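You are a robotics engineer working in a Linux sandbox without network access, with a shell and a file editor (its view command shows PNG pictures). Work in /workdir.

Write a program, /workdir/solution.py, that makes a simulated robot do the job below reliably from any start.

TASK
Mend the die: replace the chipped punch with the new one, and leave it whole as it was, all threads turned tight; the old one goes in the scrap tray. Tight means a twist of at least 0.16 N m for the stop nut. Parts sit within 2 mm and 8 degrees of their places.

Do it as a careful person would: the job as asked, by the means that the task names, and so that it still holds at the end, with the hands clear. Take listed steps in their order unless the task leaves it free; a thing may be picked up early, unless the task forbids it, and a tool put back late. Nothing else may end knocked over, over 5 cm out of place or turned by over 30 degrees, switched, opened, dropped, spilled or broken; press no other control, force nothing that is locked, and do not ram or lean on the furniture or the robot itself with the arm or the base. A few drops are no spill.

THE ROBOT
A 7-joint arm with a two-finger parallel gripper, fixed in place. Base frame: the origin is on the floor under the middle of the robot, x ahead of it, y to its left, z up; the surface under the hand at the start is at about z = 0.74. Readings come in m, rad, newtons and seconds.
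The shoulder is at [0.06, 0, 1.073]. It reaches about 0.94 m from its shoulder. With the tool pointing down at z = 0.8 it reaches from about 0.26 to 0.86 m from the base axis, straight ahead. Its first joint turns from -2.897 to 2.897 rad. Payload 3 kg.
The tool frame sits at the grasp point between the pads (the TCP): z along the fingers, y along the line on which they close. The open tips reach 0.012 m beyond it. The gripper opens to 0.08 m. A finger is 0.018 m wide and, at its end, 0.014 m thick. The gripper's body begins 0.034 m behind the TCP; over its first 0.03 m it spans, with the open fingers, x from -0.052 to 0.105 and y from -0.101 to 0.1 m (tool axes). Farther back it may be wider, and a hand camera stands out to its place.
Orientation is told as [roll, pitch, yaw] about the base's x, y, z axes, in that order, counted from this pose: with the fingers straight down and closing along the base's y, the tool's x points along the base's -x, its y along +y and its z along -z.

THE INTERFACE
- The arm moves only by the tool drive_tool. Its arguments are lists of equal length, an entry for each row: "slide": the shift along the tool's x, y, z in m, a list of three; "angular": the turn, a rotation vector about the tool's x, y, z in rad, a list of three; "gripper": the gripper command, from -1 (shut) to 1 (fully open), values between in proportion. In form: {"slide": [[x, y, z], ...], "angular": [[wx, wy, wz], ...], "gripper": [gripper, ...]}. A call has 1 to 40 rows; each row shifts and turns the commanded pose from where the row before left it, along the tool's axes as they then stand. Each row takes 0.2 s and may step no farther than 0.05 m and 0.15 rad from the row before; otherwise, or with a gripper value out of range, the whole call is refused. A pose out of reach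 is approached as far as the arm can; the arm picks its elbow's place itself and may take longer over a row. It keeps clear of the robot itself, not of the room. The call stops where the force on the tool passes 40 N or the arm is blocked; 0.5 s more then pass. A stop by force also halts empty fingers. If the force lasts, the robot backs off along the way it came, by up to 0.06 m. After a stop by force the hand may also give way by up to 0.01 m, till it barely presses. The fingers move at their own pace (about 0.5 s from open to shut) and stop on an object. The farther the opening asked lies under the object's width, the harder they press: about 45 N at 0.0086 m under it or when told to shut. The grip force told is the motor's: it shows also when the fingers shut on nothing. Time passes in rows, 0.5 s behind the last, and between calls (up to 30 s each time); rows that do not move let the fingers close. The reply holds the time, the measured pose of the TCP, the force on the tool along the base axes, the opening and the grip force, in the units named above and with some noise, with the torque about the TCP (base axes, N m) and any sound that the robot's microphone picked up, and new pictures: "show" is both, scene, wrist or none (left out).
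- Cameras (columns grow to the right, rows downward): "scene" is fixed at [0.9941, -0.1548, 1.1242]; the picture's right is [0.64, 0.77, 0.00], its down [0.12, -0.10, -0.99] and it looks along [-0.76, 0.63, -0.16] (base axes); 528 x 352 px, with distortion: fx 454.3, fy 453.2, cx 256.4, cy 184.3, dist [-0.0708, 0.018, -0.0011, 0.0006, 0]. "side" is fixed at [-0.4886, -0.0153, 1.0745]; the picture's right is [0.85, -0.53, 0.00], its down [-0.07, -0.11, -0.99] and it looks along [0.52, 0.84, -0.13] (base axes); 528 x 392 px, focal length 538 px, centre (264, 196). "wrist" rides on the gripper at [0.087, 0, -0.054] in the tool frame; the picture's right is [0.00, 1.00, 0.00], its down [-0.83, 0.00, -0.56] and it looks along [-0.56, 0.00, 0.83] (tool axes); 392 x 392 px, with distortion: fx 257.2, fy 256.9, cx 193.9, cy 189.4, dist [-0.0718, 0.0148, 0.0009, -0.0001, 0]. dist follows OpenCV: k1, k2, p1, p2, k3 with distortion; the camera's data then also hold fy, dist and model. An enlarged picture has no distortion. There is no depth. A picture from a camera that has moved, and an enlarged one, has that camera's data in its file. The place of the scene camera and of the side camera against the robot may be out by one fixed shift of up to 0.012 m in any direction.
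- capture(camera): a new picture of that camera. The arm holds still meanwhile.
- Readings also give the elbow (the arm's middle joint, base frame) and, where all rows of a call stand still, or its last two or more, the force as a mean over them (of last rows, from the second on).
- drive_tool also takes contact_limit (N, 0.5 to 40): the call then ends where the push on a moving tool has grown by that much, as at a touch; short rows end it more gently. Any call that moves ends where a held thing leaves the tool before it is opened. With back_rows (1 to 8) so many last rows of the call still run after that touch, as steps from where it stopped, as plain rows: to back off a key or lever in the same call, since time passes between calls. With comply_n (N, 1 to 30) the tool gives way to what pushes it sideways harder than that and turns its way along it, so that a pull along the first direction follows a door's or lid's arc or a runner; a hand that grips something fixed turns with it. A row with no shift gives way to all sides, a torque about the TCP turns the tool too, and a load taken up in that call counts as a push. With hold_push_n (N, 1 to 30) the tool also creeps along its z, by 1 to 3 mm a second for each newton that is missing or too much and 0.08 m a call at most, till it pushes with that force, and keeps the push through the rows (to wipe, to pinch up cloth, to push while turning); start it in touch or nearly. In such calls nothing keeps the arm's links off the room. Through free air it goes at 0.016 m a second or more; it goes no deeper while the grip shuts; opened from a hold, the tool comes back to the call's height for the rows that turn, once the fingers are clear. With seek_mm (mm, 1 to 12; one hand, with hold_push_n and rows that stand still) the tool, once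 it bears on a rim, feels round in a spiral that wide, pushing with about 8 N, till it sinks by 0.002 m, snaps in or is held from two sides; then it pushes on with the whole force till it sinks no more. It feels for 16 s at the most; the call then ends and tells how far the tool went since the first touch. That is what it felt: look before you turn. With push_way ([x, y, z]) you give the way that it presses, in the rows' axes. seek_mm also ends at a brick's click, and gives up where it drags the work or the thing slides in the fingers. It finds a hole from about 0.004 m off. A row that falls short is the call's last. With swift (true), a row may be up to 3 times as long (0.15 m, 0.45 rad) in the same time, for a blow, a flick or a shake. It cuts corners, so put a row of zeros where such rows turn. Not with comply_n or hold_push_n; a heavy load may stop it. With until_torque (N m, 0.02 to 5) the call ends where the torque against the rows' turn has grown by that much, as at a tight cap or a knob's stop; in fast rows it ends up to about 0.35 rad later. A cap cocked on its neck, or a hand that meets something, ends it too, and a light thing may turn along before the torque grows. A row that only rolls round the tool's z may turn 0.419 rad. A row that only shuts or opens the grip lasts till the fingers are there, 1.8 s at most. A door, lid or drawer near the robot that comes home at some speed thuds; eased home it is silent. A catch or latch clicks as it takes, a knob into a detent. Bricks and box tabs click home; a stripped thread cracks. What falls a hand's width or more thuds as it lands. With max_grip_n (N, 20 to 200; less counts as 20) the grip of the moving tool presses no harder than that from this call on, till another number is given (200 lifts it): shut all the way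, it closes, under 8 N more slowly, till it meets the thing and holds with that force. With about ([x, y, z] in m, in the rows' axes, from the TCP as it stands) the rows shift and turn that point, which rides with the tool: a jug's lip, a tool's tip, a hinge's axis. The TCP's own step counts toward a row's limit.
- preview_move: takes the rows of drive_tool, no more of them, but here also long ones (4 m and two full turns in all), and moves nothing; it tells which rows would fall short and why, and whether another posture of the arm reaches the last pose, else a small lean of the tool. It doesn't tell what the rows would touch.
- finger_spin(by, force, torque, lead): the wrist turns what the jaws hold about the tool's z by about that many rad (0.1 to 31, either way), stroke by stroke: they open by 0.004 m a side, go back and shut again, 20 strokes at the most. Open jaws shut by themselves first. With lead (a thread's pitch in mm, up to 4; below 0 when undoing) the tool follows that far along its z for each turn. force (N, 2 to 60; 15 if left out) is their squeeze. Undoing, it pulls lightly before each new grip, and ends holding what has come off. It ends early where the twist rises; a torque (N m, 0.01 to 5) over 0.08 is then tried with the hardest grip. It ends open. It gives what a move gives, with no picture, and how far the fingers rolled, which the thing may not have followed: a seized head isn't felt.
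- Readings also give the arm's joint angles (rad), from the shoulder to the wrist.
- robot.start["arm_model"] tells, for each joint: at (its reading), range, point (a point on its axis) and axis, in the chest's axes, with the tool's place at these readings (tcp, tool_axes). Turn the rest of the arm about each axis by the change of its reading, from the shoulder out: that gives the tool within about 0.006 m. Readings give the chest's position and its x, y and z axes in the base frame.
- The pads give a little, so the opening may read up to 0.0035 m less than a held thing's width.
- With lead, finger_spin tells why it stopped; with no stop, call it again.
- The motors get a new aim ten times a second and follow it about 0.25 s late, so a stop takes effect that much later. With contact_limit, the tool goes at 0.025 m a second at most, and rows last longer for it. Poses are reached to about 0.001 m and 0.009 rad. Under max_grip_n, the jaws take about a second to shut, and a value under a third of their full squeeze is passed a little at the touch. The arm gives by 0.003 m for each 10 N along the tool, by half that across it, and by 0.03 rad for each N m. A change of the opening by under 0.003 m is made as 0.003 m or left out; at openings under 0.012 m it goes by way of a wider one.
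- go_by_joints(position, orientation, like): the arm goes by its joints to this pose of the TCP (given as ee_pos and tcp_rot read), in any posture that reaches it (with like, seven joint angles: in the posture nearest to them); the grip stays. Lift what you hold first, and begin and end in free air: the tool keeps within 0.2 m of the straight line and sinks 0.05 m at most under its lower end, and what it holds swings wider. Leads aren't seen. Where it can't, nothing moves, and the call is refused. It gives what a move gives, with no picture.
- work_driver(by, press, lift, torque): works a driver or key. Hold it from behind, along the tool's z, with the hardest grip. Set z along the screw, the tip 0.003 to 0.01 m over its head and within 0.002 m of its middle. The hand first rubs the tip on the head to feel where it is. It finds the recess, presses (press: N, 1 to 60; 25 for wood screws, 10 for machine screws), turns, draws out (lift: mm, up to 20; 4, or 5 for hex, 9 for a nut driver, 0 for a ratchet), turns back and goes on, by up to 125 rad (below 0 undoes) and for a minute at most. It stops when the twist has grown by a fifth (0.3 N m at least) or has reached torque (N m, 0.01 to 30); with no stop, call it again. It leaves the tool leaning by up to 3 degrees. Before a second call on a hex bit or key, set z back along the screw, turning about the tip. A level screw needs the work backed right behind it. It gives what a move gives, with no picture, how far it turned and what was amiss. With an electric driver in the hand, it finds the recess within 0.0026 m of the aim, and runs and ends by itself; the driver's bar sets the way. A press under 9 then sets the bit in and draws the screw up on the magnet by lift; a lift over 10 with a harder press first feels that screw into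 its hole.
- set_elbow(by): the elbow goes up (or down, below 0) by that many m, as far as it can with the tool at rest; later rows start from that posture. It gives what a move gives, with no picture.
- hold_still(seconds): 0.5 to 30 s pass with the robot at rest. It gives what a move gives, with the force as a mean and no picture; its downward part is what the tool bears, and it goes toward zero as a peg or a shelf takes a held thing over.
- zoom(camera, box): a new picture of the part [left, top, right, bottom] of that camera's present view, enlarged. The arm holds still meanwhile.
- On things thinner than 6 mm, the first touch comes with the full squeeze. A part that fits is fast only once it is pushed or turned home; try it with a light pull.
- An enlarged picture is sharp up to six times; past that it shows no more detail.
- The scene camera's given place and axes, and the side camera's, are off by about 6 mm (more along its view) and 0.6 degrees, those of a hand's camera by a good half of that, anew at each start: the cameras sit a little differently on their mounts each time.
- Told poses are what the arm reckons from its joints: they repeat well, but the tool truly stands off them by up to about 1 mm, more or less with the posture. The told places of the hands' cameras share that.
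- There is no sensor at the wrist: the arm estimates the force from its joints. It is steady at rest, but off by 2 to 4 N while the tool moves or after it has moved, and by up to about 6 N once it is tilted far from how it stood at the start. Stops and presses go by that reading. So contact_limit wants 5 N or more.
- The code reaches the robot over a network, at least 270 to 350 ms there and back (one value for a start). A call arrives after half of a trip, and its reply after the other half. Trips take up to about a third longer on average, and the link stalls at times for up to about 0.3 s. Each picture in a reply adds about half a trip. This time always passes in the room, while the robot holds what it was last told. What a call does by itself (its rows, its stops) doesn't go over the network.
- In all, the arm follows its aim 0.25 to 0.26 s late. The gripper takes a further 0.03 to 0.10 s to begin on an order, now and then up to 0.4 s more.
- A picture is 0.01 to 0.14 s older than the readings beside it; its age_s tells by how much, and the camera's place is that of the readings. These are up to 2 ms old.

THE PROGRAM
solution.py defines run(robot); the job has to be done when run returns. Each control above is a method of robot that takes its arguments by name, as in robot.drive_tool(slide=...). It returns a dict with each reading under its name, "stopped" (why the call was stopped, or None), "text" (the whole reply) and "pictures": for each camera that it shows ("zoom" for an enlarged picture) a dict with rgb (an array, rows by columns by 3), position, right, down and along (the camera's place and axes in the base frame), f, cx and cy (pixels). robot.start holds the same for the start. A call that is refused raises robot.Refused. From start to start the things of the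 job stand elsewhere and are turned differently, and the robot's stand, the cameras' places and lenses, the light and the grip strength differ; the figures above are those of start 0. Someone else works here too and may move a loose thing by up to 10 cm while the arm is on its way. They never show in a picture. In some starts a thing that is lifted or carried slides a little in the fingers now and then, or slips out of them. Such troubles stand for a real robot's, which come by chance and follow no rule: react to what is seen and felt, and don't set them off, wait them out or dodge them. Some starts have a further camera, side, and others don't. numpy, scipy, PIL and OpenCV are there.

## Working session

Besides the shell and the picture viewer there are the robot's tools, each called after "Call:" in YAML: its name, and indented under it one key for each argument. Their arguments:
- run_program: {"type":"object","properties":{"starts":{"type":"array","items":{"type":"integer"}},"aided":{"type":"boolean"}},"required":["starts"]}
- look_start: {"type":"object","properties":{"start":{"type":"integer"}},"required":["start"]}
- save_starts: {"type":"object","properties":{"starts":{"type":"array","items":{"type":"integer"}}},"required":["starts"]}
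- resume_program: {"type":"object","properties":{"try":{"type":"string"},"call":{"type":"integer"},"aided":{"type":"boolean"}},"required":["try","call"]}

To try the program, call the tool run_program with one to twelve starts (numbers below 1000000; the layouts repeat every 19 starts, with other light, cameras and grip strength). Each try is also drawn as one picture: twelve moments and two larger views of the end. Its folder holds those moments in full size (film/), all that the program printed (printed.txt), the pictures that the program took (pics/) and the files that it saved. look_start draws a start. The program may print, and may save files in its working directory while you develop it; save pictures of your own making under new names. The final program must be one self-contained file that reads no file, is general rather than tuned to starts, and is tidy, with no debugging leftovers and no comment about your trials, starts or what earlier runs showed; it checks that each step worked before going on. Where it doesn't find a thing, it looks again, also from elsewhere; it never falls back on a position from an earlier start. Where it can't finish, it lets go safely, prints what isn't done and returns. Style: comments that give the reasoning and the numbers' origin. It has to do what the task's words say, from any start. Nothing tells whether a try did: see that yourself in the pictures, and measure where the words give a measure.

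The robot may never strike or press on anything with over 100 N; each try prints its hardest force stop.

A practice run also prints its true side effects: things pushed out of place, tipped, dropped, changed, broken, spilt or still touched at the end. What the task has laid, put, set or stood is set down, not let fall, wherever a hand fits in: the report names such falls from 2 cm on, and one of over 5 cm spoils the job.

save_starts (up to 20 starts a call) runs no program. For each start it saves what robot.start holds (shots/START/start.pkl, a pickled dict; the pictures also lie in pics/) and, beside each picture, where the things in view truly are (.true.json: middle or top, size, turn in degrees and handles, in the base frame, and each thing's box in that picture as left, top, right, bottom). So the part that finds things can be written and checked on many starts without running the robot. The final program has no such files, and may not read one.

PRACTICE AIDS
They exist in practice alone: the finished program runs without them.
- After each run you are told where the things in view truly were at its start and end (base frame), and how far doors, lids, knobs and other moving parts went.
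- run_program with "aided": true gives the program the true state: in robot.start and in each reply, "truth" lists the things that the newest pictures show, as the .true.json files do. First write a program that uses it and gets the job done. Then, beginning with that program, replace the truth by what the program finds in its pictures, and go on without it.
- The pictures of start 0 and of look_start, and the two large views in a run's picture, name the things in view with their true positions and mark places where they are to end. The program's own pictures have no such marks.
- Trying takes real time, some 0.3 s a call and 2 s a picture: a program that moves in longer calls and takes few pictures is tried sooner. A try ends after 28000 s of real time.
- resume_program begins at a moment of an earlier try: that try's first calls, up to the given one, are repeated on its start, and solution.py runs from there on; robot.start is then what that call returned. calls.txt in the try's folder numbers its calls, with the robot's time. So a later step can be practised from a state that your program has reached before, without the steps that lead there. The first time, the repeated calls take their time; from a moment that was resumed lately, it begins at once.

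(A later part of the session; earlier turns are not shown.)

```bash
cd /workdir && sed -n 420,810p solution.py
```

```text
    axes = [np.arange(-round(r / step), round(r / step) + 1) * step for r in reaches]
    return np.stack(np.meshgrid(*axes, indexing="ij"), -1).reshape(-1, 3)


def refine(views, shape, pose, slack, reach=2 * MM):
    """Pull the shape's edges onto the picture's. slack: how far (m, rad) each of the six
    freedoms may be expected to be off, 0 for one that is known."""
    slack = np.array(slack, float)
    free = np.flatnonzero(slack)
    x = np.zeros(6)
    # Each edge point looks along its normal for the best edge, ever closer by, and a weighted
    # least-squares step moves the shape there. Far-off and weak edges count for little.
    for shrink in (1, 1, 0.6, 0.6, 0.35, 0.35, 0.2, 0.2):
        now = pose.nudged(x)
        rows, wants, weights = [], [], []
        for view in views:
            points, pixels, normals = view.outline(shape, now)
            if len(points) < 8:
                continue
            span = max(2.0, reach * shrink * view.scale(now.t))
            offsets = np.arange(-np.ceil(span) - 1, np.ceil(span) + 1.1, 0.5)
            across, along = view.contrast(pixels[:, None] + offsets[None, :, None] * normals[:, None],
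                                          normals[:, None], 1.0)
            a, b, c = across[:, :-2], across[:, 1:-1], across[:, 2:]
            worth = edge_worth(across, along)[:, 1:-1] * ((b >= a) & (b > c))
            best = (worth * b ** 0.3 * np.exp(-(offsets[1:-1] / span) ** 2)).argmax(1)
            i = np.arange(len(points))
            a, b, c = a[i, best], b[i, best], c[i, best]
            # A parabola through the peak and its neighbours places it between the samples.
            want = offsets[1:-1][best] + (0.25 * (a - c) / np.minimum(a - 2 * b + c, -1e-9)).clip(-0.5, 0.5)
            rows.append(np.column_stack([
                ((view.project(pose.nudged(x + 1e-5 * np.eye(6)[k])(points)) - pixels) * normals).sum(1) / 1e-5
                for k in free]))
            wants.append(want)
            weights.append(worth[i, best] ** 2 / (1 + (want / (0.4 * span)) ** 2) ** 2)
        if not rows:
            break
        J, want, w = np.vstack(rows), np.concatenate(wants), np.concatenate(weights)
        # Neighbouring points err alike, so each counts as if it were 2 px uncertain.
        prior = (2 / slack[free]) ** 2
        x[free] += np.linalg.solve(J.T @ (w[:, None] * J) + np.diag(prior), J.T @ (w * want) - prior * x[free])
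    return pose.nudged(x)


def fit(views, shape, guesses, reach, slack):
    """The best pose near any of the guesses, and its agreement with the pictures.
    reach: how far to search along x, y and z."""
    scale = views[0].scale(guesses[0].t)
    # Steps of an edge's width, or coarser ones that keep the lattice to a few thousand shifts.
    step = max(1.5 / scale, max(reach) / (8 if min(reach) else 14))
    shifts = grid(*reach, step=step)
    starts = []
    for guess in guesses:
        scores = sweep(views, shape, guess, shifts, max(1.0, round(0.5 * step * scale)))
        starts.append((scores.max(), guess.shifted(shifts[scores.argmax()])))
    results = []
    for _, pose in sorted(starts, key=lambda start: -start[0])[:6]:
        pose = refine(views, shape, refine(views, shape, pose, slack, 1.5 * step + MM), slack, MM)
        results.append((pose, agreement(views, shape, pose)))
    return max(results, key=lambda result: result[1])


# ---------------------------------------------------------------- finding things
# Ranges of hue (degrees), saturation and brightness, with the table's grey as white of 1.

BRASS = ((28, 55), (0.33, 1), (0.6, 9))
GREEN = ((115, 205), (0.1, 1), (0, 1.05))
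BLUE = ((200, 250), (0.3, 1), (0, 1.3))
ORANGE = ((5, 28), (0.58, 1), (0.6, 9))
WOOD = ((24, 42), (0.28, 0.62), (0.7, 9))
RUST = ((5, 33), (0.35, 1), (0, 9))
WHITE = ((0, 360), (0, 0.22), (1.28, 9))
BLACK = ((0, 360), (0, 1), (0, 0.5))
VIVID = ((0, 360), (0.33, 1), (0.3, 9))


def blobs(mask, least=1):
    """The pixels of each connected patch, the largest first."""
    count, labels, stats, _ = cv2.connectedComponentsWithStats(mask.astype(np.uint8))
    order = sorted(range(1, count), key=lambda i: -stats[i, cv2.CC_STAT_AREA])
    return [np.argwhere(labels == i)[:, ::-1] for i in order if stats[i, cv2.CC_STAT_AREA] >= least]


def facing_robot(pose):
    """The die is the same from both sides: take the pose whose y points away from the robot."""
    away = pose.R[:2, 1] @ (pose.t - SHOULDER)[:2] > 0
    return pose if away else pose * Pose(R=turn_z(np.pi))


def spot_die(view):
    """Rough poses of the die with their scores: two brass nuts, a post's span apart, over blue
    springs and a green base. The card's drawings of it are too small and have white round them."""
    brass, green, blue, white = (cv2.dilate(view.coloured(c).astype(np.uint8), np.ones((3, 3), np.uint8))
                                 for c in (BRASS, GREEN, BLUE, WHITE))
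    # Probes, in the die's frame.
    nuts = np.array([(x, 0, 109) for x in (-POST, POST)]) * MM
    between = np.array([(x, 0, 104) for x in (-24, 24)]) * MM
    base = np.array(list(product((-84, -64, -32, 0, 32, 64, 84), (-33, 33), (14,)))) * MM
    springs = np.array(list(product((-POST, POST), (-9, 9), (28, 40)))) * MM
    around = np.array(list(product((-115, 0, 115), (-60, 60), (0,)))) * MM
    found = []
    for patch in blobs(view.coloured(BRASS), 4)[:60]:
        nut = view.on_plane(patch.mean(0), TABLE + nuts[0, 2])[0]
        if 0.3 < norm((nut - SHOULDER)[:2]) < 1.0:  # about within the arm's reach
            poses = [Pose(at_height(nut, TABLE), turn_z(a)) * Pose([POST * MM, 0, 0]) for a in circle(60)]

            def share(mask, probes):
                return view.at(mask, np.array([pose(probes) for pose in poses])).mean(1)

            score = (share(brass, nuts) ** 2 * (share(green, base) + 0.5 * share(blue, springs))
                     * (1 - share(brass, between)) * (1 - share(white, around)))
            # Neighbouring headings score alike; smoothing finds the middle of the run.
            best = (score + np.roll(score, 1) + np.roll(score, -1)).argmax()
            found.append((score[best], facing_robot(poses[best])))
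    return sorted((guess for guess in found if guess[0] > 0.1), key=lambda guess: -guess[0])


def calibrate(cameras, seen):
    """The hand camera's error on its mount and the die's true pose, from the camera's told poses
    and where the die seemed to be from each. Only one mount makes all the sightings agree."""
    start = Pose(at_height(seen[0].t, TABLE), turn_z(seen[0].heading))
    top = [0, 0, 0.1]  # the fit is surest where the edges crowd, at the top plate

    def unpack(x):
        return Pose().nudged(x[:6]), start.nudged(np.r_[x[6:9], 0, 0, x[9]])

    def misfit(x):
        mount, die = unpack(x)
        # Each term is divided by its usual size: the mount's as told, a sighting's as measured.
        terms = [x[:3] / (4 * MM), x[3:6] / 0.007, [x[8] / (2 * MM)]]
        for camera, pose in zip(cameras, seen):
            pose = camera * mount * camera.inverse() * pose
            terms += [(pose(top) - die(top)) / (0.4 * MM), turn_vector(pose.R @ die.R.T) / 0.004]
        return np.concatenate(terms)

    return unpack(least_squares(misfit, np.zeros(10), x_scale=MM, loss="soft_l1", f_scale=2).x)


def spot_card(view, die, hidden):
    """Shape and pose of the instruction card, an obstacle behind the die. Its foot is the nearest
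    long, straight step from grey to white; its drawings show shorter ones farther back."""
    xs, ys = np.arange(-0.45, 0.45, 0.004), np.arange(0.05, 0.35, 0.002)
    lattice = np.stack(np.meshgrid(xs, ys, [0], indexing="ij"), -1)[:, :, 0]
    lines = []
    for angle in np.arange(-0.5, 0.51, 0.01):
        frame = die * Pose(R=turn_z(angle))
        light, seen = view.at(view.log.min(-1), frame(lattice)), view.at(~hidden, frame(lattice))
        step = (light[:, 2:] - light[:, :-2] > 0.12) & seen[:, 2:] & seen[:, :-2]
        lines += [(step[:, i].sum(), ys[i], frame, np.flatnonzero(step[:, i]), seen[:, i])
                  for i in range(len(ys) - 2)]
    longest = max(line[0] for line in lines)
    if longest < 25:  # 0.1 m
        return None
    nearest = min(line[1] for line in lines if line[0] > 0.7 * longest)
    _, y, frame, hits, seen = max((line for line in lines if line[1] < nearest + 0.015), key=lambda line: line[0])
    # It may go on wherever the table is not seen to be bare. It is about 0.3 m high and leans
    # back by 30 degrees; the block is a little taller and steeper, to be safe.
    bare = np.flatnonzero(np.convolve(seen & ~np.isin(np.arange(len(xs)), hits), np.ones(5), "same") == 5)
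    middle = np.median(hits)
    left, right = xs[max(bare[bare < middle], default=0)], xs[min(bare[bare > middle], default=-1)]
    card = Shape().block((left / MM, 0, 0), (right / MM, 200, 330))
    return card, frame * Pose([0, y, 0], turn([-0.47, 0, 0]))


def spot_block(view, shape, colour, level, hidden):
    """A tray or block of this colour that stands on the table, or None."""
    size = np.ptp(shape.points, axis=0)
    area = size[0] * size[1] * view.scale(view.on_plane(view.size / 2, level)[0]) ** 2
    for patch in blobs(view.coloured(colour) & ~hidden, 0.35 * area)[:4]:
        if len(patch) < 2.5 * area:
            middle = at_height(view.on_plane(patch, level + 0.7 * size[2]).mean(0), level)
            guesses = [Pose(middle, turn_z(a / 2)) for a in circle(30)]
            pose, score = fit([view], shape, guesses, (0.025, 0.025, 0), (0.01, 0.01, 0, 0, 0, 0.1))
            if score > FOUND and view.at(~hidden, pose(shape.points)).mean() > 0.8:
                return pose
    return None


def blurred(image, size):
    return cv2.GaussianBlur(np.float32(image), (0, 0), size)


def peaks(density, size, floor):
    """The pixels of its highest points, well apart for things of that size; the best first."""
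    found = []
    _, peak, _, pixel = cv2.minMaxLoc(density)
    while peak > floor:
        found.append(pixel)
        cv2.circle(density, pixel, int(3 * size), 0, -1)
        _, peak, _, pixel = cv2.minMaxLoc(density)
    return found


def outlined(view, hidden, size):
    """For each pixel, the share of its surroundings that is the outline of a small thing.
    Smudges and shadows are soft: they show more on a coarse scale than on a fine one. The
    table's edge is crisp, but it runs all one way, and what runs one way is taken off."""
    gx, gy = view.slopes(1.2)
    fine, coarse = (np.sqrt((x ** 2 + y ** 2).mean(-1)) for x, y in ((gx, gy), view.slopes(3.5)))
    crisp = (fine - 0.4 * coarse - np.median(fine)).clip(0)
    worth = crisp ** 2 / (crisp ** 2 + FAINT ** 2) * ~hidden
    way = worth * ((gx + 1j * gy) ** 2).mean(-1) / (fine ** 2 + 1e-9)  # the angle, doubled
    return blurred(worth, size) - np.hypot(blurred(way.real, size), blurred(way.imag, size))


def resting(shape, middle, level, tilt=0.0, heading=0.0):
    """The shape's pose when it rests on that level, tipped so far about its x, around that point."""
    R = turn_z(heading) @ turn([tilt, 0, 0])
    points = shape.points @ R.T
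    low, high = points.min(0), points.max(0)
    return Pose(at_height(middle - (low + high) / 2, level - low[2]), R)


def levelled(pose, scatter):
    """A tilt within the fit's scatter means that the thing stands flat."""
    return Pose(pose.t, turn_z(pose.heading)) if pose.tilt < scatter else pose


# ---------------------------------------------------------------- the arm and its camera

FINGERS_DOWN = np.diag([-1.0, 1.0, -1.0])  # the tool's axes at roll, pitch and yaw 0
TRAVEL = 0.925  # the longest part hangs 37 mm under the TCP and then clears the die by 24 mm


class Trouble(Exception):
    """A step did not go as planned; it may be tried again after a new look."""


class OutOfReach(Trouble):
    """A joint's range keeps the tool from this pose."""

    def __init__(self, pose):
        super().__init__("the arm can't get there")
        self.pose = pose


def pointing_down(heading, lean=0.0):
    """Tool axes. With the heading along the arm, the camera is on the robot's side; a positive
    lean swings the fingers toward the camera's side."""
    return turn_z(heading) @ FINGERS_DOWN @ turn([0, lean, 0])


def in_reach(tool):
    """From the arm model: the wrist lies 0.207 m behind the TCP and 0.088 m aside, and the arm
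    stretches to 0.719 m. The last joint's range bounds the heading."""
    axis = tool.R[:, 2]
    wrist = tool.t - 0.207 * axis - SHOULDER
    stretch = np.hypot(norm(np.cross(wrist, axis)) - 0.088, wrist @ axis)
    return 0.25 < stretch < 0.711 and abs(wrap(tool.heading - azimuth(tool.t) - 0.8)) < 2.45


class Arm:
    """Moves between absolute poses. Rows go on from the pose last commanded, so that is tracked."""

    def __init__(self, robot):
        self.robot = robot
        self.opening = robot.start["grip_width"]
        self.held = self.hold = None  # the part in the fingers, and its pose in the tool frame
        self.read(robot.start)

    def read(self, reply):
        self.reply, self.width = reply, reply["grip_width"]
        turned = Rotation.from_euler("xyz", reply["tcp_rot"]).as_matrix()
        self.pose = self.aim = Pose(reply["ee_pos"], turned @ FINGERS_DOWN)

    def path(self, goal, step, turn_step):
        """Poses on the straight way, turning in the direction that the last joint has room for."""
        start = self.aim
        spin = wrap(goal.heading - start.heading)
        last = self.reply["joint angles"][6] + wrap(azimuth(goal.t) - azimuth(start.t)) - spin
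        spin += 2 * np.pi * round((last + 0.785) / (2 * np.pi))  # -0.785 is the middle of its range
        swing = turn_vector(start.R.T @ turn_z(-spin) @ goal.R)
        n = int(max(norm(goal.t - start.t) / step, (abs(spin) + norm(swing)) / turn_step)) + 1
        return [Pose(start.t + s * (goal.t - start.t), turn_z(s * spin) @ start.R @ turn(s * swing))
                for s in np.arange(n + 1) / n]

    def rows(self, poses):
        steps = [a.inverse() * b for a, b in zip(poses, poses[1:])]
        return {"slide": [step.t.tolist() for step in steps],
                "angular": [turn_vector(step.R).tolist() for step in steps],
                "gripper": [float(np.clip(self.opening / 0.04 - 1, -1, 1))] * len(steps)}

    def can_go(self, goal):
        return "would fall short" not in self.robot.preview_move(**self.rows(self.path(goal, 0.1, 0.3)))

    def gets_to(self, goal):
        """Is the straight way there open, if need be after taking the plain posture?"""
        if self.can_go(goal):
            return True
        self.unwind(azimuth(goal.t))
        return self.can_go(goal)

    def drive(self, poses, **options):
        """Go through the poses, 40 rows a call. Returns why the move stopped, or None."""
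        for i in range(0, len(poses) - 1, 40):
            self.read(self.robot.drive_tool(**self.rows(poses[i:i + 41]), **options))
            if self.reply["stopped"]:
                return self.reply["stopped"]
            aim = poses[min(i + 40, len(poses) - 1)]
            off = np.r_[self.pose.t - aim.t, turn_vector(self.pose.R @ aim.R.T)]
            if norm(off[:3]) > 6 * MM or norm(off[3:]) > 0.06:
                raise OutOfReach(aim)
            # Most of what is left is friction in the joints, which differs with every move.
            # Correcting a third of it each time removes only what persists.
            self.aim = aim.nudged(off / 3)
        return None

    def go(self, goal, step=0.03, turn_step=0.13):
        """A straight move through free air, with a last row to settle."""
        stop = self.drive(self.path(goal, step, turn_step) + [goal])
        if stop:
            raise Trouble(stop)

    def rise(self, z, step=0.025):
        if self.aim.t[2] < z - 2 * MM:
            self.go(Pose(at_height(self.aim.t, z), self.aim.R), step)

    def travel(self, goal, down=True):
        """Up, across above everything on the table, and down."""
        self.rise(TRAVEL)
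        over = Pose(at_height(goal.t, max(goal.t[2], TRAVEL)), goal.R)
        if not self.gets_to(over):
            raise OutOfReach(over)
        self.go(over)
        if down and goal.t[2] < TRAVEL:
            self.go(goal, 0.02)

    def creep(self, goal, step=2 * MM, limit=6):
        """Go slowly, till a touch. The force reading wanders by 4 N, so 6 N is the lightest."""
        stop = self.drive(self.path(goal, step, 0.05) + [goal], contact_limit=limit)
        if stop and "force" not in stop:
            raise Trouble(stop)
        return bool(stop)

    def grip(self, opening, force=200):
        self.opening = opening
        self.drive([self.aim] * 3, max_grip_n=force)

    def unwind(self, bearing):
        """Take the plain posture toward that bearing: from it, a straight way neither stretches
        the arm nor winds a joint to its end. For a wide swing the arm first folds upright, so as
        not to sweep the stand's mast. Radius and height are those of these joint angles."""
        folded = (0.063, 1.524, (-0.75, 0, 1.3, 0, 2.59, 0))
        plain = (0.496, 1.146, (-0.2, 0, 2.1, 0, 1.24, 0))
        self.rise(TRAVEL)
        here = azimuth(self.pose.t)
        if self.aim.t[2] < TRAVEL + 0.06:  # a move by joints may sag by 0.05 m
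            self.go(self.aim.shifted(turn_z(here) @ [-0.04, 0, 0.06]))
        way = [(here, folded), (bearing, folded)] if abs(bearing - here) > 1.2 else []
        for angle, (radius, z, joints) in way + [(bearing, plain)]:
            angle = float(np.clip(angle, -2.8, 2.8))
            place = at_height(SHOULDER + radius * turn_z(angle)[:, 0], z)
            with suppress(self.robot.Refused):
                self.read(self.robot.go_by_joints(position=place.tolist(), orientation=[0, 0, angle],
                                                  like=[angle, *joints]))


class Eye:
    """The hand camera."""

    def __init__(self, robot, arm):
        self.robot, self.arm = robot, arm
        self.lens = View(robot.start["pictures"]["wrist"])
        self.told = arm.pose.inverse() * self.lens.told
        self.mount, self.grey = Pose(), None

    def look(self, point=None, radius=0.0, blockers=()):
        """An enlarged picture of that point's surroundings (six times at most, past which it
        shows no more), or else the whole picture."""
        size, box = self.lens.size, [0, 0, *self.lens.size]
        if point is not None:
            q = (self.arm.pose * self.told * self.mount).inverse()(point)
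            half = np.clip(radius * self.lens.f / max(q[2], 0.02), size[0] / 12, size[0] / 2)
            middle = np.clip(self.lens.centre + self.lens.f * q[:2] / max(q[2], 0.02), half, size - half)
            box = [*(middle - half), *(middle + half)]
        picture = self.robot.zoom(camera="wrist", box=[int(v) for v in box])["pictures"]["zoom"]
        fingers = (jaws(round(self.arm.width / MM)), self.arm.pose)
        view = View(picture, self.mount, [fingers, *blockers], None if point is None else self.grey)
        self.grey = view.grey
        return view

    def stance(self, point, distance, heading, slant):
        """The tool pose from which the camera looks at the point, so far off the vertical."""
        sight = self.told.R[:, 2]
        R = pointing_down(heading, np.arccos(sight[2]) - slant)
        return Pose(point - R @ (self.told.t + distance * sight), R)


# ---------------------------------------------------------------- the bench: what is where

HOVER = 0.045  # from so far off the camera sees a part whole, just ahead of the fingertips
```

```bash
cd /workdir && sed -n 810,1260p solution.py
```

```text
HOVER = 0.045  # from so far off the camera sees a part whole, just ahead of the fingertips
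PLAY = 12 * MM  # the fingers open this much wider than a part: clear of it, and of the posts
LANDED = 12 * MM  # the parts' middles are 6 to 18 mm above what they rest on
DIE_FOUND = 0.65  # agreement for the whole die: a wrong heading still matches many of its edges


class Unfinished(Exception):
    """The job can't be carried on."""


class Part:
    """A loose part. The pads take it across `width`, at the height `grip` on its axis, with that
    point `depth` beyond the TCP. `home` is its place on the die (x, z); all of these are in mm.
    Bare steel has no colour that would tell it from the table."""

    def __init__(self, name, shape, colour, home, width, grip, depth):
        self.name, self.shape, self.colour = name, shape, colour
        self.home = Pose([home[0] * MM, 0, home[1] * MM])
        self.width, self.grip, self.depth = width * MM, grip * MM, depth * MM
        self.round, self.flat = shape is not PLATE, shape is not PUNCH
        self.turns = [Pose(R=turn_z(a)) for a in circle(24 if self.round else 1)]  # that leave it alike
        # On its side a punch rests on its head and its tip: 5 mm of difference over 22 mm.
        self.lying = np.pi / 2 if self.flat else np.arctan2(22, 5)
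        # Turned over, the plate rests on a long edge and its shank: 10 mm of difference over 23 mm.
        self.overturned = np.pi if self.round else np.arctan2(23, -10)
        self.middle = (shape.points.min(0) + shape.points.max(0)) / 2
        self.radius = float(np.linalg.norm(shape.points - self.middle, axis=1).max())
        self.pose = None  # None while it is held or lost

    def hold(self, lean, deeper=0.0, spin=0.0, aside=0.0):
        """The part's pose in the tool frame, for a hand that leans so far from its axis."""
        R = pointing_down(spin, lean).T
        return Pose([aside, 0, self.depth + deeper] - R @ [0, 0, self.grip], R)

    def holds(self, upright):
        """The proper holds, with their costs. A hand that leans far reaches a flat part only with
        a corner of its pads, 5 mm aside of their middle."""
        leans = [0] if upright else sorted(wrap(circle(90)), key=abs)
        spins = [0] if self.round else circle(4)
        for aside, lean, spin, deeper in product((0, 5 * MM, -5 * MM), leans, spins, (0, 3 * MM, 6 * MM)):
            cost = abs(lean) + 0.3 * bool(lean) + (deeper / (5 * MM)) ** 2 + 2 * bool(aside)
            yield cost, self.hold(lean, deeper, spin, aside)

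    def makeshift_holds(self):
        """A punch that lies with no room at its sides is taken by its ends, or failing that
        cornerwise, with the fingertips 2 mm above the table."""
        for lean in () if self.flat else np.arange(-9, 10) * 0.07:
            R = pointing_down(0, lean)
            tool = Pose(UP * (2 + np.abs(R[2]) @ [9, 0, 12]) * MM, R)  # a fingertip's corner, as told
            for spin in circle(36):
                lying = resting(PUNCH, np.zeros(3), 0, self.lying, spin)
                yield 3 * abs(np.sin(spin)) + abs(lean), tool.inverse() * lying

    def way_out(self, tool):
        """The direction in which the open hand leaves it, and from which it comes: straight up,
        but along the fingers for the plate, which may overhang its shank."""
        return UP if self.round else -tool.R[:, 2]

    def span(self, hold):
        """The room that it takes between the pads, held so."""
        return self.width if self.flat else np.ptp(hold(PUNCH.points)[:, 1])

    def apart(self, a, b):
        """Distance and angle between two poses of the part."""
        off = a.inverse() * b
        askew = 0 if self.round else abs(off.heading)
        return np.array([norm(off(self.middle) - self.middle), max(off.tilt, askew)])

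    def near(self, pose, gap, angle):
        return self.pose is not None and all(self.apart(pose, self.pose) < (gap, angle))


class Bench:
    """Finds the things on the table and keeps track of them."""

    def __init__(self, robot, arm, eye):
        self.robot, self.arm, self.eye = robot, arm, eye
        self.die = self.card = self.tray = self.stand = None
        # Each depth leaves the fingertips, 12 mm beyond the TCP, 1.5 to 3 mm above what is below.
        self.nuts = [Part("left nut", NUT, BRASS, (-POST, 101), 28, 8, 5.5),
                     Part("right nut", NUT, BRASS, (POST, 101), 28, 8, 5.5)]
        self.plate = Part("shank plate", PLATE, BLACK, (0, 90), 20, 24, 1)
        self.pad = Part("backing pad", PAD, ORANGE, (0, 78), 34, 6, 8)
        self.old = Part("chipped punch", PUNCH, RUST, (0, 46), 26, 29, 8)
        self.new = Part("new punch", PUNCH, None, (0, 46), 26, 29, 8)
        self.parts = [*self.nuts, self.plate, self.pad, self.old, self.new]

    def seat(self, part):
        return self.die * part.home

    def resting(self, part, middle, level, tilt, angle):
        """The part tipped toward that side of the die. Of the two poses that look alike, this is
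        the one that keeps the plate's way round."""
        sign = 1 if abs(wrap(angle) - wrap(angle, np.pi)) < 1 else -1
        return resting(part.shape, middle, level, sign * tilt, self.die.heading + wrap(angle, np.pi))

    def scrapped(self, part):
        """Is the part's middle within the tray's inner walls?"""
        return all(np.abs(self.tray.inverse()(part.pose(part.middle))) < (0.052, 0.042, 0.03))

    def in_workplace(self, point):
        """Could a thing of the job be there? The tray stands beside the die and parts are parked
        before it, and either may be moved by 0.1 m. Farther out the table's edges and the robot's
        stand mimic parts, and the hand might meet a wall."""
        return all(np.abs(self.die.inverse()(point)[:2]) < (0.52, 0.38)) and norm((point - SHOULDER)[:2]) > 0.25

    def things(self, but=None):
        """Shape and pose of all that is known to be on the table."""
        pairs = [(FRAME, self.die), self.card or (None, None), (TRAY, self.tray), (STAND, self.stand)]
        pairs += [(part.shape, part.pose) for part in self.parts if part is not but]
        return [pair for pair in pairs if pair[1] is not None]

    def load(self):
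        """Shape and pose of what is in the fingers, as a list like that of the things."""
        arm = self.arm
        return [(arm.held.shape, arm.pose * arm.hold)] if arm.held else []

    def gap(self, shape, pose, but=None):
        """The least distance from the shape to anything on the table."""
        gaps = [1.0]
        for other, where in self.things(but):
            relative = where.inverse() * pose
            gaps.append(other.distance(relative(shape.points[::3])).min())
            if len(other.points) and gaps[-1] < 0.05:
                gaps.append(shape.distance(relative.inverse()(other.points[::2])).min())
        return min(gaps)

    def view_from(self, point, distance, stances):
        """Bring the camera to look at the point, from the first of the stances (the side, as a
        heading from the arm's own, and the slant) that the arm can manage. False if there is none."""
        for side, slant in stances:
            tool = self.eye.stance(point, distance, azimuth(point) + side, slant)
            if in_reach(tool) and self.gap(hand(80), tool) > 0.015 and self.arm.gets_to(tool):
                self.arm.rise(TRAVEL)
                if not self.arm.held:
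                    self.arm.opening = 0.08  # wide open, the fingers hide the least
                self.arm.travel(tool)
                return True
        return False

    # ---- the die

    def find_die(self):
        for guess in self.die_guesses():
            self.view_from(guess([0, 0, 0.06]), 0.36, [(0, 0.6), (0, 0.9)])
            for _, rough in spot_die(self.eye.look())[:3]:
                view = self.eye.look(rough([0, 0, 0.06]), 0.14)
                guesses = [rough * Pose(R=turn_z(a)) for a in np.arange(-0.3, 0.31, 0.06)]
                pose, score = fit([view], WHOLE, guesses, (0.02, 0.02, 0), (0.01, 0.01, 0.01, 0.02, 0.02, 0.06))
                upright = Pose(at_height(pose.t, TABLE), turn_z(pose.heading))
                if score > DIE_FOUND and self.measure_die(upright):
                    return
        raise Unfinished("the die was not found")

    def die_guesses(self):
        """Where the cameras show it at the start, and then the table's sectors one by one."""
        guesses = [guess for picture in self.robot.start["pictures"].values() for guess in spot_die(View(picture))]
        tried = []
        for _, pose in sorted(guesses, key=lambda guess: -guess[0]):
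            if len(tried) < 4 and all(norm(pose.t - place) > 0.1 for place in tried):
                tried.append(pose.t)
                yield pose
        for bearing in (0, 0.55, 1.1, 1.65, -0.55, -1.1, -1.65):
            yield Pose(at_height(SHOULDER + 0.7 * turn_z(bearing)[:, 0], TABLE))

    def measure_die(self, rough):
        """Close views from all round give the die to a few tenths of a millimetre, and the
        camera's error on its mount with it. The flat view is the one that fixes heights."""
        cameras, seen = [], []
        for stance in ((-1.2, 0.6), (0, 1.0), (0, 0.6), (1.6, 0.6), (3.1, 0.6)):
            if self.view_from(rough([0, 0, 0.1]), 0.17, [stance]):
                view = self.eye.look(rough([0, 0, 0.08]), 0.1)
                pose, score = fit([view], WHOLE, [rough], (0.014, 0.014, 0.01), [0.01] * 3 + [0.03] * 3)
                if score > DIE_FOUND:
                    cameras.append(view.camera)
                    seen.append(pose)
        if len(seen) < 3:
            return False
        error, self.die = calibrate(cameras, seen)
        self.eye.mount *= error
        for part in self.parts[:-1]:
            part.pose = self.seat(part)
        return True

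    def sight_die(self):
        """The arm's reckoning errs by a millimetre, differently in each posture. Returns the shift
        from the die's known pose to where it appears from the present one."""
        view = self.eye.look(self.die([0, 0, 0.08]), 0.085, self.things()[1:] + self.load())
        pose, score = fit([view], FRAME, [self.die], (3 * MM, 3 * MM, 0), (2 * MM, 2 * MM, MM, 0.003, 0.003, 0.01))
        if score < FOUND:
            raise Trouble("the die is not seen")
        return pose * self.die.inverse()

    # ---- the loose things

    def survey(self):
        """A whole picture, and the pixels in it that the hand hides. Updates tray and stand."""
        view = self.eye.look(blockers=self.load())
        hidden = view.covered(view.blockers, 5)
        self.card = self.card or spot_card(view, self.die, hidden | view.covered(self.things(), 3))
        behind = hidden | view.covered([self.card] if self.card else [])
        self.tray = spot_block(view, TRAY, ORANGE, self.die.t[2], behind) or self.tray
        self.stand = spot_block(view, STAND, WOOD, self.die.t[2], behind) or self.stand
        return view, hidden

    def surveys(self, centre):
        """Views of the table from the centre outward; what they miss may show from aside. Leaning
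        the hand outward (side 3.1) lets the camera look straight down at full reach."""
        shifts = sorted(product((0, 0.25, -0.25, 0.5, -0.5), (0, -0.2)), key=norm)
        looks = [(shift, [(side, 0) for side in (3.1, 2.4, 1.6, 0)]) for shift in shifts]
        looks[4:4] = [((0, 0), [(side, 0.5)]) for side in (0, 3.1, 1.6, -1.5)]
        for shift, stances in looks:
            point = at_height(centre + self.die.R[:, :2] @ shift, self.die.t[2])
            if self.in_workplace(point) and self.view_from(point, 0.38, stances):
                yield self.survey()

    def find_tray(self, centre):
        self.tray = None
        for _ in self.surveys(centre):
            if self.tray:
                return
        raise Unfinished("the scrap tray was not found")

    def landing(self, start, end):
        """Where on the way from start to end a part's middle could be: just above the first
        thing that the way meets."""
        way = np.linspace(start, end, 200)
        hit = np.any([shape.distance(pose.inverse()(way)) == 0 for shape, pose in self.things()], axis=0)
        level = way[hit.argmax() if hit.any() else -1, 2] + LANDED
        return way[np.abs(way[:, 2] - level).argmin()]

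    def sightings(self, view, hidden, colour, radius):
        """Places where the view shows something unknown of about that radius: patches of the
        colour or, with none, crisp edges that no known thing explains."""
        level, things = self.die.t[2], self.things()
        size = 0.55 * radius * view.scale(view.on_plane(view.size / 2, level)[0])
        if colour is None:
            # Tray and stand may be unknown yet, or only partly in the picture.
            vivid = cv2.dilate(np.uint8(view.coloured(VIVID)), np.ones((7, 7), np.uint8)) > 0
            pixels = peaks(outlined(view, hidden | vivid | view.covered(things, 3), size), size, 0.1)
        else:
            if colour is not BLACK:  # it would stand out even on top of the die
                things = [(shape, pose) for shape, pose in things if shape not in (FRAME, PLATE, PUNCH)]
            pixels = peaks(blurred(view.coloured(colour) & ~(hidden | view.covered(things, 3)), size), size, 0.12)
        return [self.landing(view.camera.t, view.on_plane(pixel, level)[0]) for pixel in pixels]

    def search(self, part, centre, below=False):
        """Find a part whose place is not known. One that was just lost is likely right below."""
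        part.pose = None
        if below and self.examine(part, self.landing(centre, at_height(centre, self.die.t[2]))):
            return
        for view, hidden in self.surveys(centre):
            points = filter(self.in_workplace, self.sightings(view, hidden, part.colour, part.radius))
            if any(self.examine(part, point) for point in islice(points, 4)):
                return
        # Die, tray and stand mask what is on or in them, so they are gone over piece by piece.
        holders = ((self.die, [part.home.t]), (self.tray, TRAY_FLOOR), (self.stand, HOLES), (self.die, LEDGES))
        pieces = [pose(floor) for pose, floors in holders if pose for floor in floors]
        if not any(self.examine(part, piece + LANDED * UP) for piece in pieces):
            raise Unfinished(f"the {part.name} was not found")

    def examine(self, part, point):
        """Is the part about at that point? A close, slanting view tells that and how it lies. A
        tipped or ill-fitting pose may be mimicked by clutter, so two views have to agree on it."""
        around, seen = point + grid(0.02, 0.02, 0, step=0.02), []

        def blocked(stance):
            camera = (self.eye.stance(point, 0.22, azimuth(point) + stance[0], stance[1]) * self.eye.told).t
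            return sum(shape.hides(pose.inverse()(around), pose.inverse()(camera)).sum()
                       for shape, pose in self.things())

        sides = (0, 1.6, 3.1, -1.5, 0.8, 2.4, -0.8)
        stances = [(side, slant) for slant in (0.4, -0.35, 0.75, 0.15) for side in sides]
        reached = (stance for stance in sorted(stances, key=blocked) if self.view_from(point, 0.22, [stance]))
        for _ in islice(reached, 4):
            pose, score = self.any_pose(part, point)
            if score > LIKELY:
                confirmed = any(all(part.apart(pose, other) < (4 * MM, 0.2)) for other in seen)
                if confirmed or (score > SURE and pose.tilt < 0.1):
                    part.pose = levelled(pose, 0.1)
                    if not part.near(self.seat(part), 0.03, 0.3):
                        next(self.surveys(pose.t), None)  # to know what stands around it
                    return True
                seen.append(pose)
                point = at_height(pose(part.middle), point[2])
            elif not seen:
                break
        return False

    def any_pose(self, part, point):
        """The best fit of the part near that point: standing, upside down or on its side; failing
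        those, leaning on something."""
        view = self.eye.look(point, part.radius + 0.028, self.things())
        level, fits = point[2] - LANDED, [(0, None, 0)]
        rise = 2 * MM if level < self.die.t[2] + 2 * MM else 8 * MM  # the table's level is known
        for tilts in ((0,), (part.overturned,), (part.lying,), (0.4, 0.9, 2.2, 2.7)):
            if len(tilts) > 1 and max(score for _, _, score in fits) > SURE:
                break
            guesses = [self.resting(part, point, level, tilt, a) for tilt in tilts
                       for a in circle(1 if part.round and tilt in (0, np.pi) else 24)]
            if tilts == (0,) and norm(point - self.seat(part).t) < 0.05:
                guesses.append(self.seat(part))
            pose, score = fit([view], part.shape, guesses, (0.022, 0.022, 0), (0.005, 0.005, rise, 0.1, 0.1, 0.1))
            if self.at_rest(part, pose):
                # A disc upside down shows an upright one's edges and one ring more, so it wins a
                # near tie. Such a nut also passes for an upright one that is sunk by its boss.
                sunk = max(0, -self.height(part, pose)) / MM
                fits.append((score + 0.08 * (part.flat and pose.tilt > 3) - 0.04 * sunk, pose, score))
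        return max(fits, key=lambda entry: entry[0])[1:]

    def height(self, part, pose):
        """Of the part's lowest point, above the table."""
        return pose(part.shape.points)[:, 2].min() - self.die.t[2]

    def at_rest(self, part, pose):
        """Could the part stay so? It has to be steady on the table, or to touch something else."""
        middle = pose([part.middle])
        if np.all(np.abs(self.die.inverse()(middle)) < (0.066, 0.025, 0.058)):
            return False  # that is the brass ring, which looks like a nut, or a spring, like a punch
        if any(other.near(pose, 4 * MM, np.inf) for other in self.parts if other is not part):
            return False  # that is its twin
        if self.stand and pose.tilt > 0.1 and STAND.distance(self.stand.inverse()(middle))[0] < 4 * MM:
            return False  # that is an empty hole in the stand, which looks like the tip of a punch
        height = self.height(part, pose)
        steady = height < 5 * MM and min(abs(pose.tilt - tilt) for tilt in (0, part.lying, part.overturned)) < 0.1
        return height > -5 * MM and (steady or self.gap(part.shape, pose, but=part) < 3 * MM)

    def see(self, part, reach, may_be_hidden=False):
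        """Measure the part's pose anew. It is lost unless within reach of where it was thought."""
        view = self.eye.look(part.pose(part.middle), 1.1 * part.radius + reach, self.things(but=part))
        if may_be_hidden and len(view.outline(part.shape, part.pose)[0]) < FEWEST:
            return
        slack = (0.005, 0.005, 0.002, 0.05, 0.05, 0.1)
        pose, score = fit([view], part.shape, [part.pose], (reach, reach, 0), slack)
        part.pose = levelled(pose, 0.035) if score > (FOUND if part.colour else LIKELY) else None
        if part.pose is None:
            raise Trouble("it is not where it should be")


# ---------------------------------------------------------------- choosing grips

class Planner:
    """Chooses how the hand stands to a part, so that it is in reach and clear of all else. Costs
    rank the choices, with a radian of lean as their unit."""

    def __init__(self, bench):
        self.bench = bench
        self.shunned = []  # spots on the table that turned out not to be bare
        self.bumps = []  # tool poses at which a move met something unforeseen, or a joint's end

    def stance(self, part, poses, hold, limit=np.inf):
        """(cost, tool pose, part pose): the best way to have the part, held so, at one of the
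        poses, which come with their own costs. None if there is none under the limit."""
        bench, options, best = self.bench, [], None
        usual = bench.die.heading + np.pi / 2  # closing along the die, the camera toward the robot
        shape = hand(round((part.span(hold) + PLAY) / MM))
        for (cost, pose), turned in product(poses, part.turns):
            tool = pose * turned * hold.inverse()
            # Leaning by 66 degrees at most, with the two fingers about level.
            if (tool.R[2, 2] < -0.4 and abs(tool.R[2, 1]) < 0.3
                    and in_reach(tool) and in_reach(Pose(at_height(tool.t, TRAVEL), tool.R))):
                cost += 0.3 * abs(wrap(tool.heading - usual)) + 5 * abs(tool.R[2, 1])
                cost += sum(max(0, 1 - norm(turn_vector(tool.R @ bump.R.T)))
                            for bump in self.bumps if norm((tool.t - bump.t)[:2]) < 0.05)
                options.append((cost, tool, pose * turned))
        for cost, tool, pose in sorted(options, key=lambda option: option[0]):
            if cost >= limit:
                break
            # The arm truly stands up to 1 mm off its told pose, so it needs 1.2 mm of room.
            gap = min(tool(shape.points)[:, 2].min() - bench.die.t[2],
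                      shape.distance((tool.inverse() * pose)(part.shape.points)).min())
            cost += max(0, 1 - gap / (2 * MM))
            for distance in (0, 0.015, 0.03, 0.05, 0.08):  # the hand has to come and go, too
                if gap > 1.2 * MM:
                    around = bench.gap(shape, tool.shifted(distance * part.way_out(tool)), but=part)
                    gap = min(gap, around)
                    cost += 0.4 * max(0, 1 - around / (6 * MM))
            if gap > 1.2 * MM and cost < limit:
                best, limit = (cost, tool, pose), cost
        return best

    def grasp(self, part, goals, holds):
        """The tool pose for the best of the holds that also serves to put the part at a goal."""
        best, limit = None, np.inf
        for cost, hold in holds:
            start = cost < limit and self.stance(part, [(cost, part.pose)], hold, limit)
            end = start and self.stance(part, goals, hold, limit - start[0])
            if end:
                best, limit = start[1], start[0] + end[0]
        return best

    def pick(self, part, ways, upright):
        """The tool pose for a grip that serves the first of the ways that it can, or None. Seats
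        in the die want an upright hand: that goes for so many of the first ways."""
        choices = [(way, part.holds(i < upright)) for i, way in enumerate(ways)]
        choices.append((partial(self.side_spots, part), part.makeshift_holds()))
        return next(filter(None, (self.grasp(part, way(), holds) for way, holds in choices)), None)

    def place(self, part, goals, hold):
        """(tool pose, part pose) at a goal, or None. A part that sits high in the fingers is let
        go a little above it."""
        for lift in np.array([0, 1.5, 3, 5]) * MM:
            best = self.stance(part, [(cost, pose.shifted(lift * UP)) for cost, pose in goals], hold)
            if best:
                return best[1].shifted(-lift * UP), best[2].shifted(-lift * UP)
        return None

    def free_spots(self, part, tilts=(0,)):
        """Poses on the table in front of the die, with room around them for an open finger
        (6 mm of play and 26 mm of finger)."""
        bench, spots = self.bench, []
        for x, y in sorted(product(np.arange(-3, 4) * 0.07, (-0.11, -0.17, -0.23)), key=norm):
            middle = bench.die([x, y, 0])
            standing = bench.resting(part, middle, middle[2], 0, 0)
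            if (bench.gap(part.shape, standing, but=part) > 0.032
                    and all(norm((middle - place)[:2]) > part.radius + 0.03 for place in self.shunned)):
                spots.append((norm([x, y]), middle))
        return [(cost + abs(tilt - tilts[0]), bench.resting(part, middle, middle[2], tilt, a))
                for cost, middle in spots[:3] for tilt in tilts for a in (circle(8) if tilt else [0])]

    def side_spots(self, part):
        """Free spots to lay the part on its side. A disc stays on its rim if within 19 degrees,
        and a punch settles from 60. Best are those spots where a hand 40 degrees off the part's
        axis has room to take it and stand it up."""
        tilts = part.lying + np.array([0, 0.12, 0.24] if part.flat else [0, 0.12, 0.24, 0.45, 0.7])
        return [(cost + 5 * (not any(self.stance(part, [(0, pose)], part.hold(lean)) for lean in (0.7, -0.7))), pose)
                for cost, pose in self.free_spots(part, tilts)]

    def stopovers(self, part):
        """Ways to set the part down for a new grip, the most helpful first. The hand can tip a
        part by 80 degrees at most. So a disc that is upside down is first stood on its rim, and
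        then tipped till it settles on its underside. Where the hand has no room to lean, a part
        that is upside down is first carried clear as it is."""
        ways = [partial(self.free_spots, part)]
        if part.flat:
            ways.append(partial(self.free_spots, part, (0.4, 0.7)))
        return ways + [partial(self.side_spots, part), partial(self.free_spots, part, (part.overturned,))]

    def in_tray(self, part):
        """Poses on the tray's floor. At the end of its reach the arm has to lean, and then the
        part tips a little as it is let go, or is laid down. Scrap may lie any way up."""
        tray, poses = self.bench.tray, []
        for x, y, tilt in product((0, -0.02, 0.02), (0, -0.012, 0.012), (0, 0.15, part.lying, np.pi)):
            middle = tray([x, y, 4 * MM])
            for heading in circle(4) if tilt > 1 else [azimuth(middle) - np.pi / 2]:
                cost = 10 * norm([x, y]) + 4 * min(tilt, 0.3)
                poses.append((cost, resting(part.shape, middle, middle[2], tilt, heading)))
        return poses


# ---------------------------------------------------------------- the job
```

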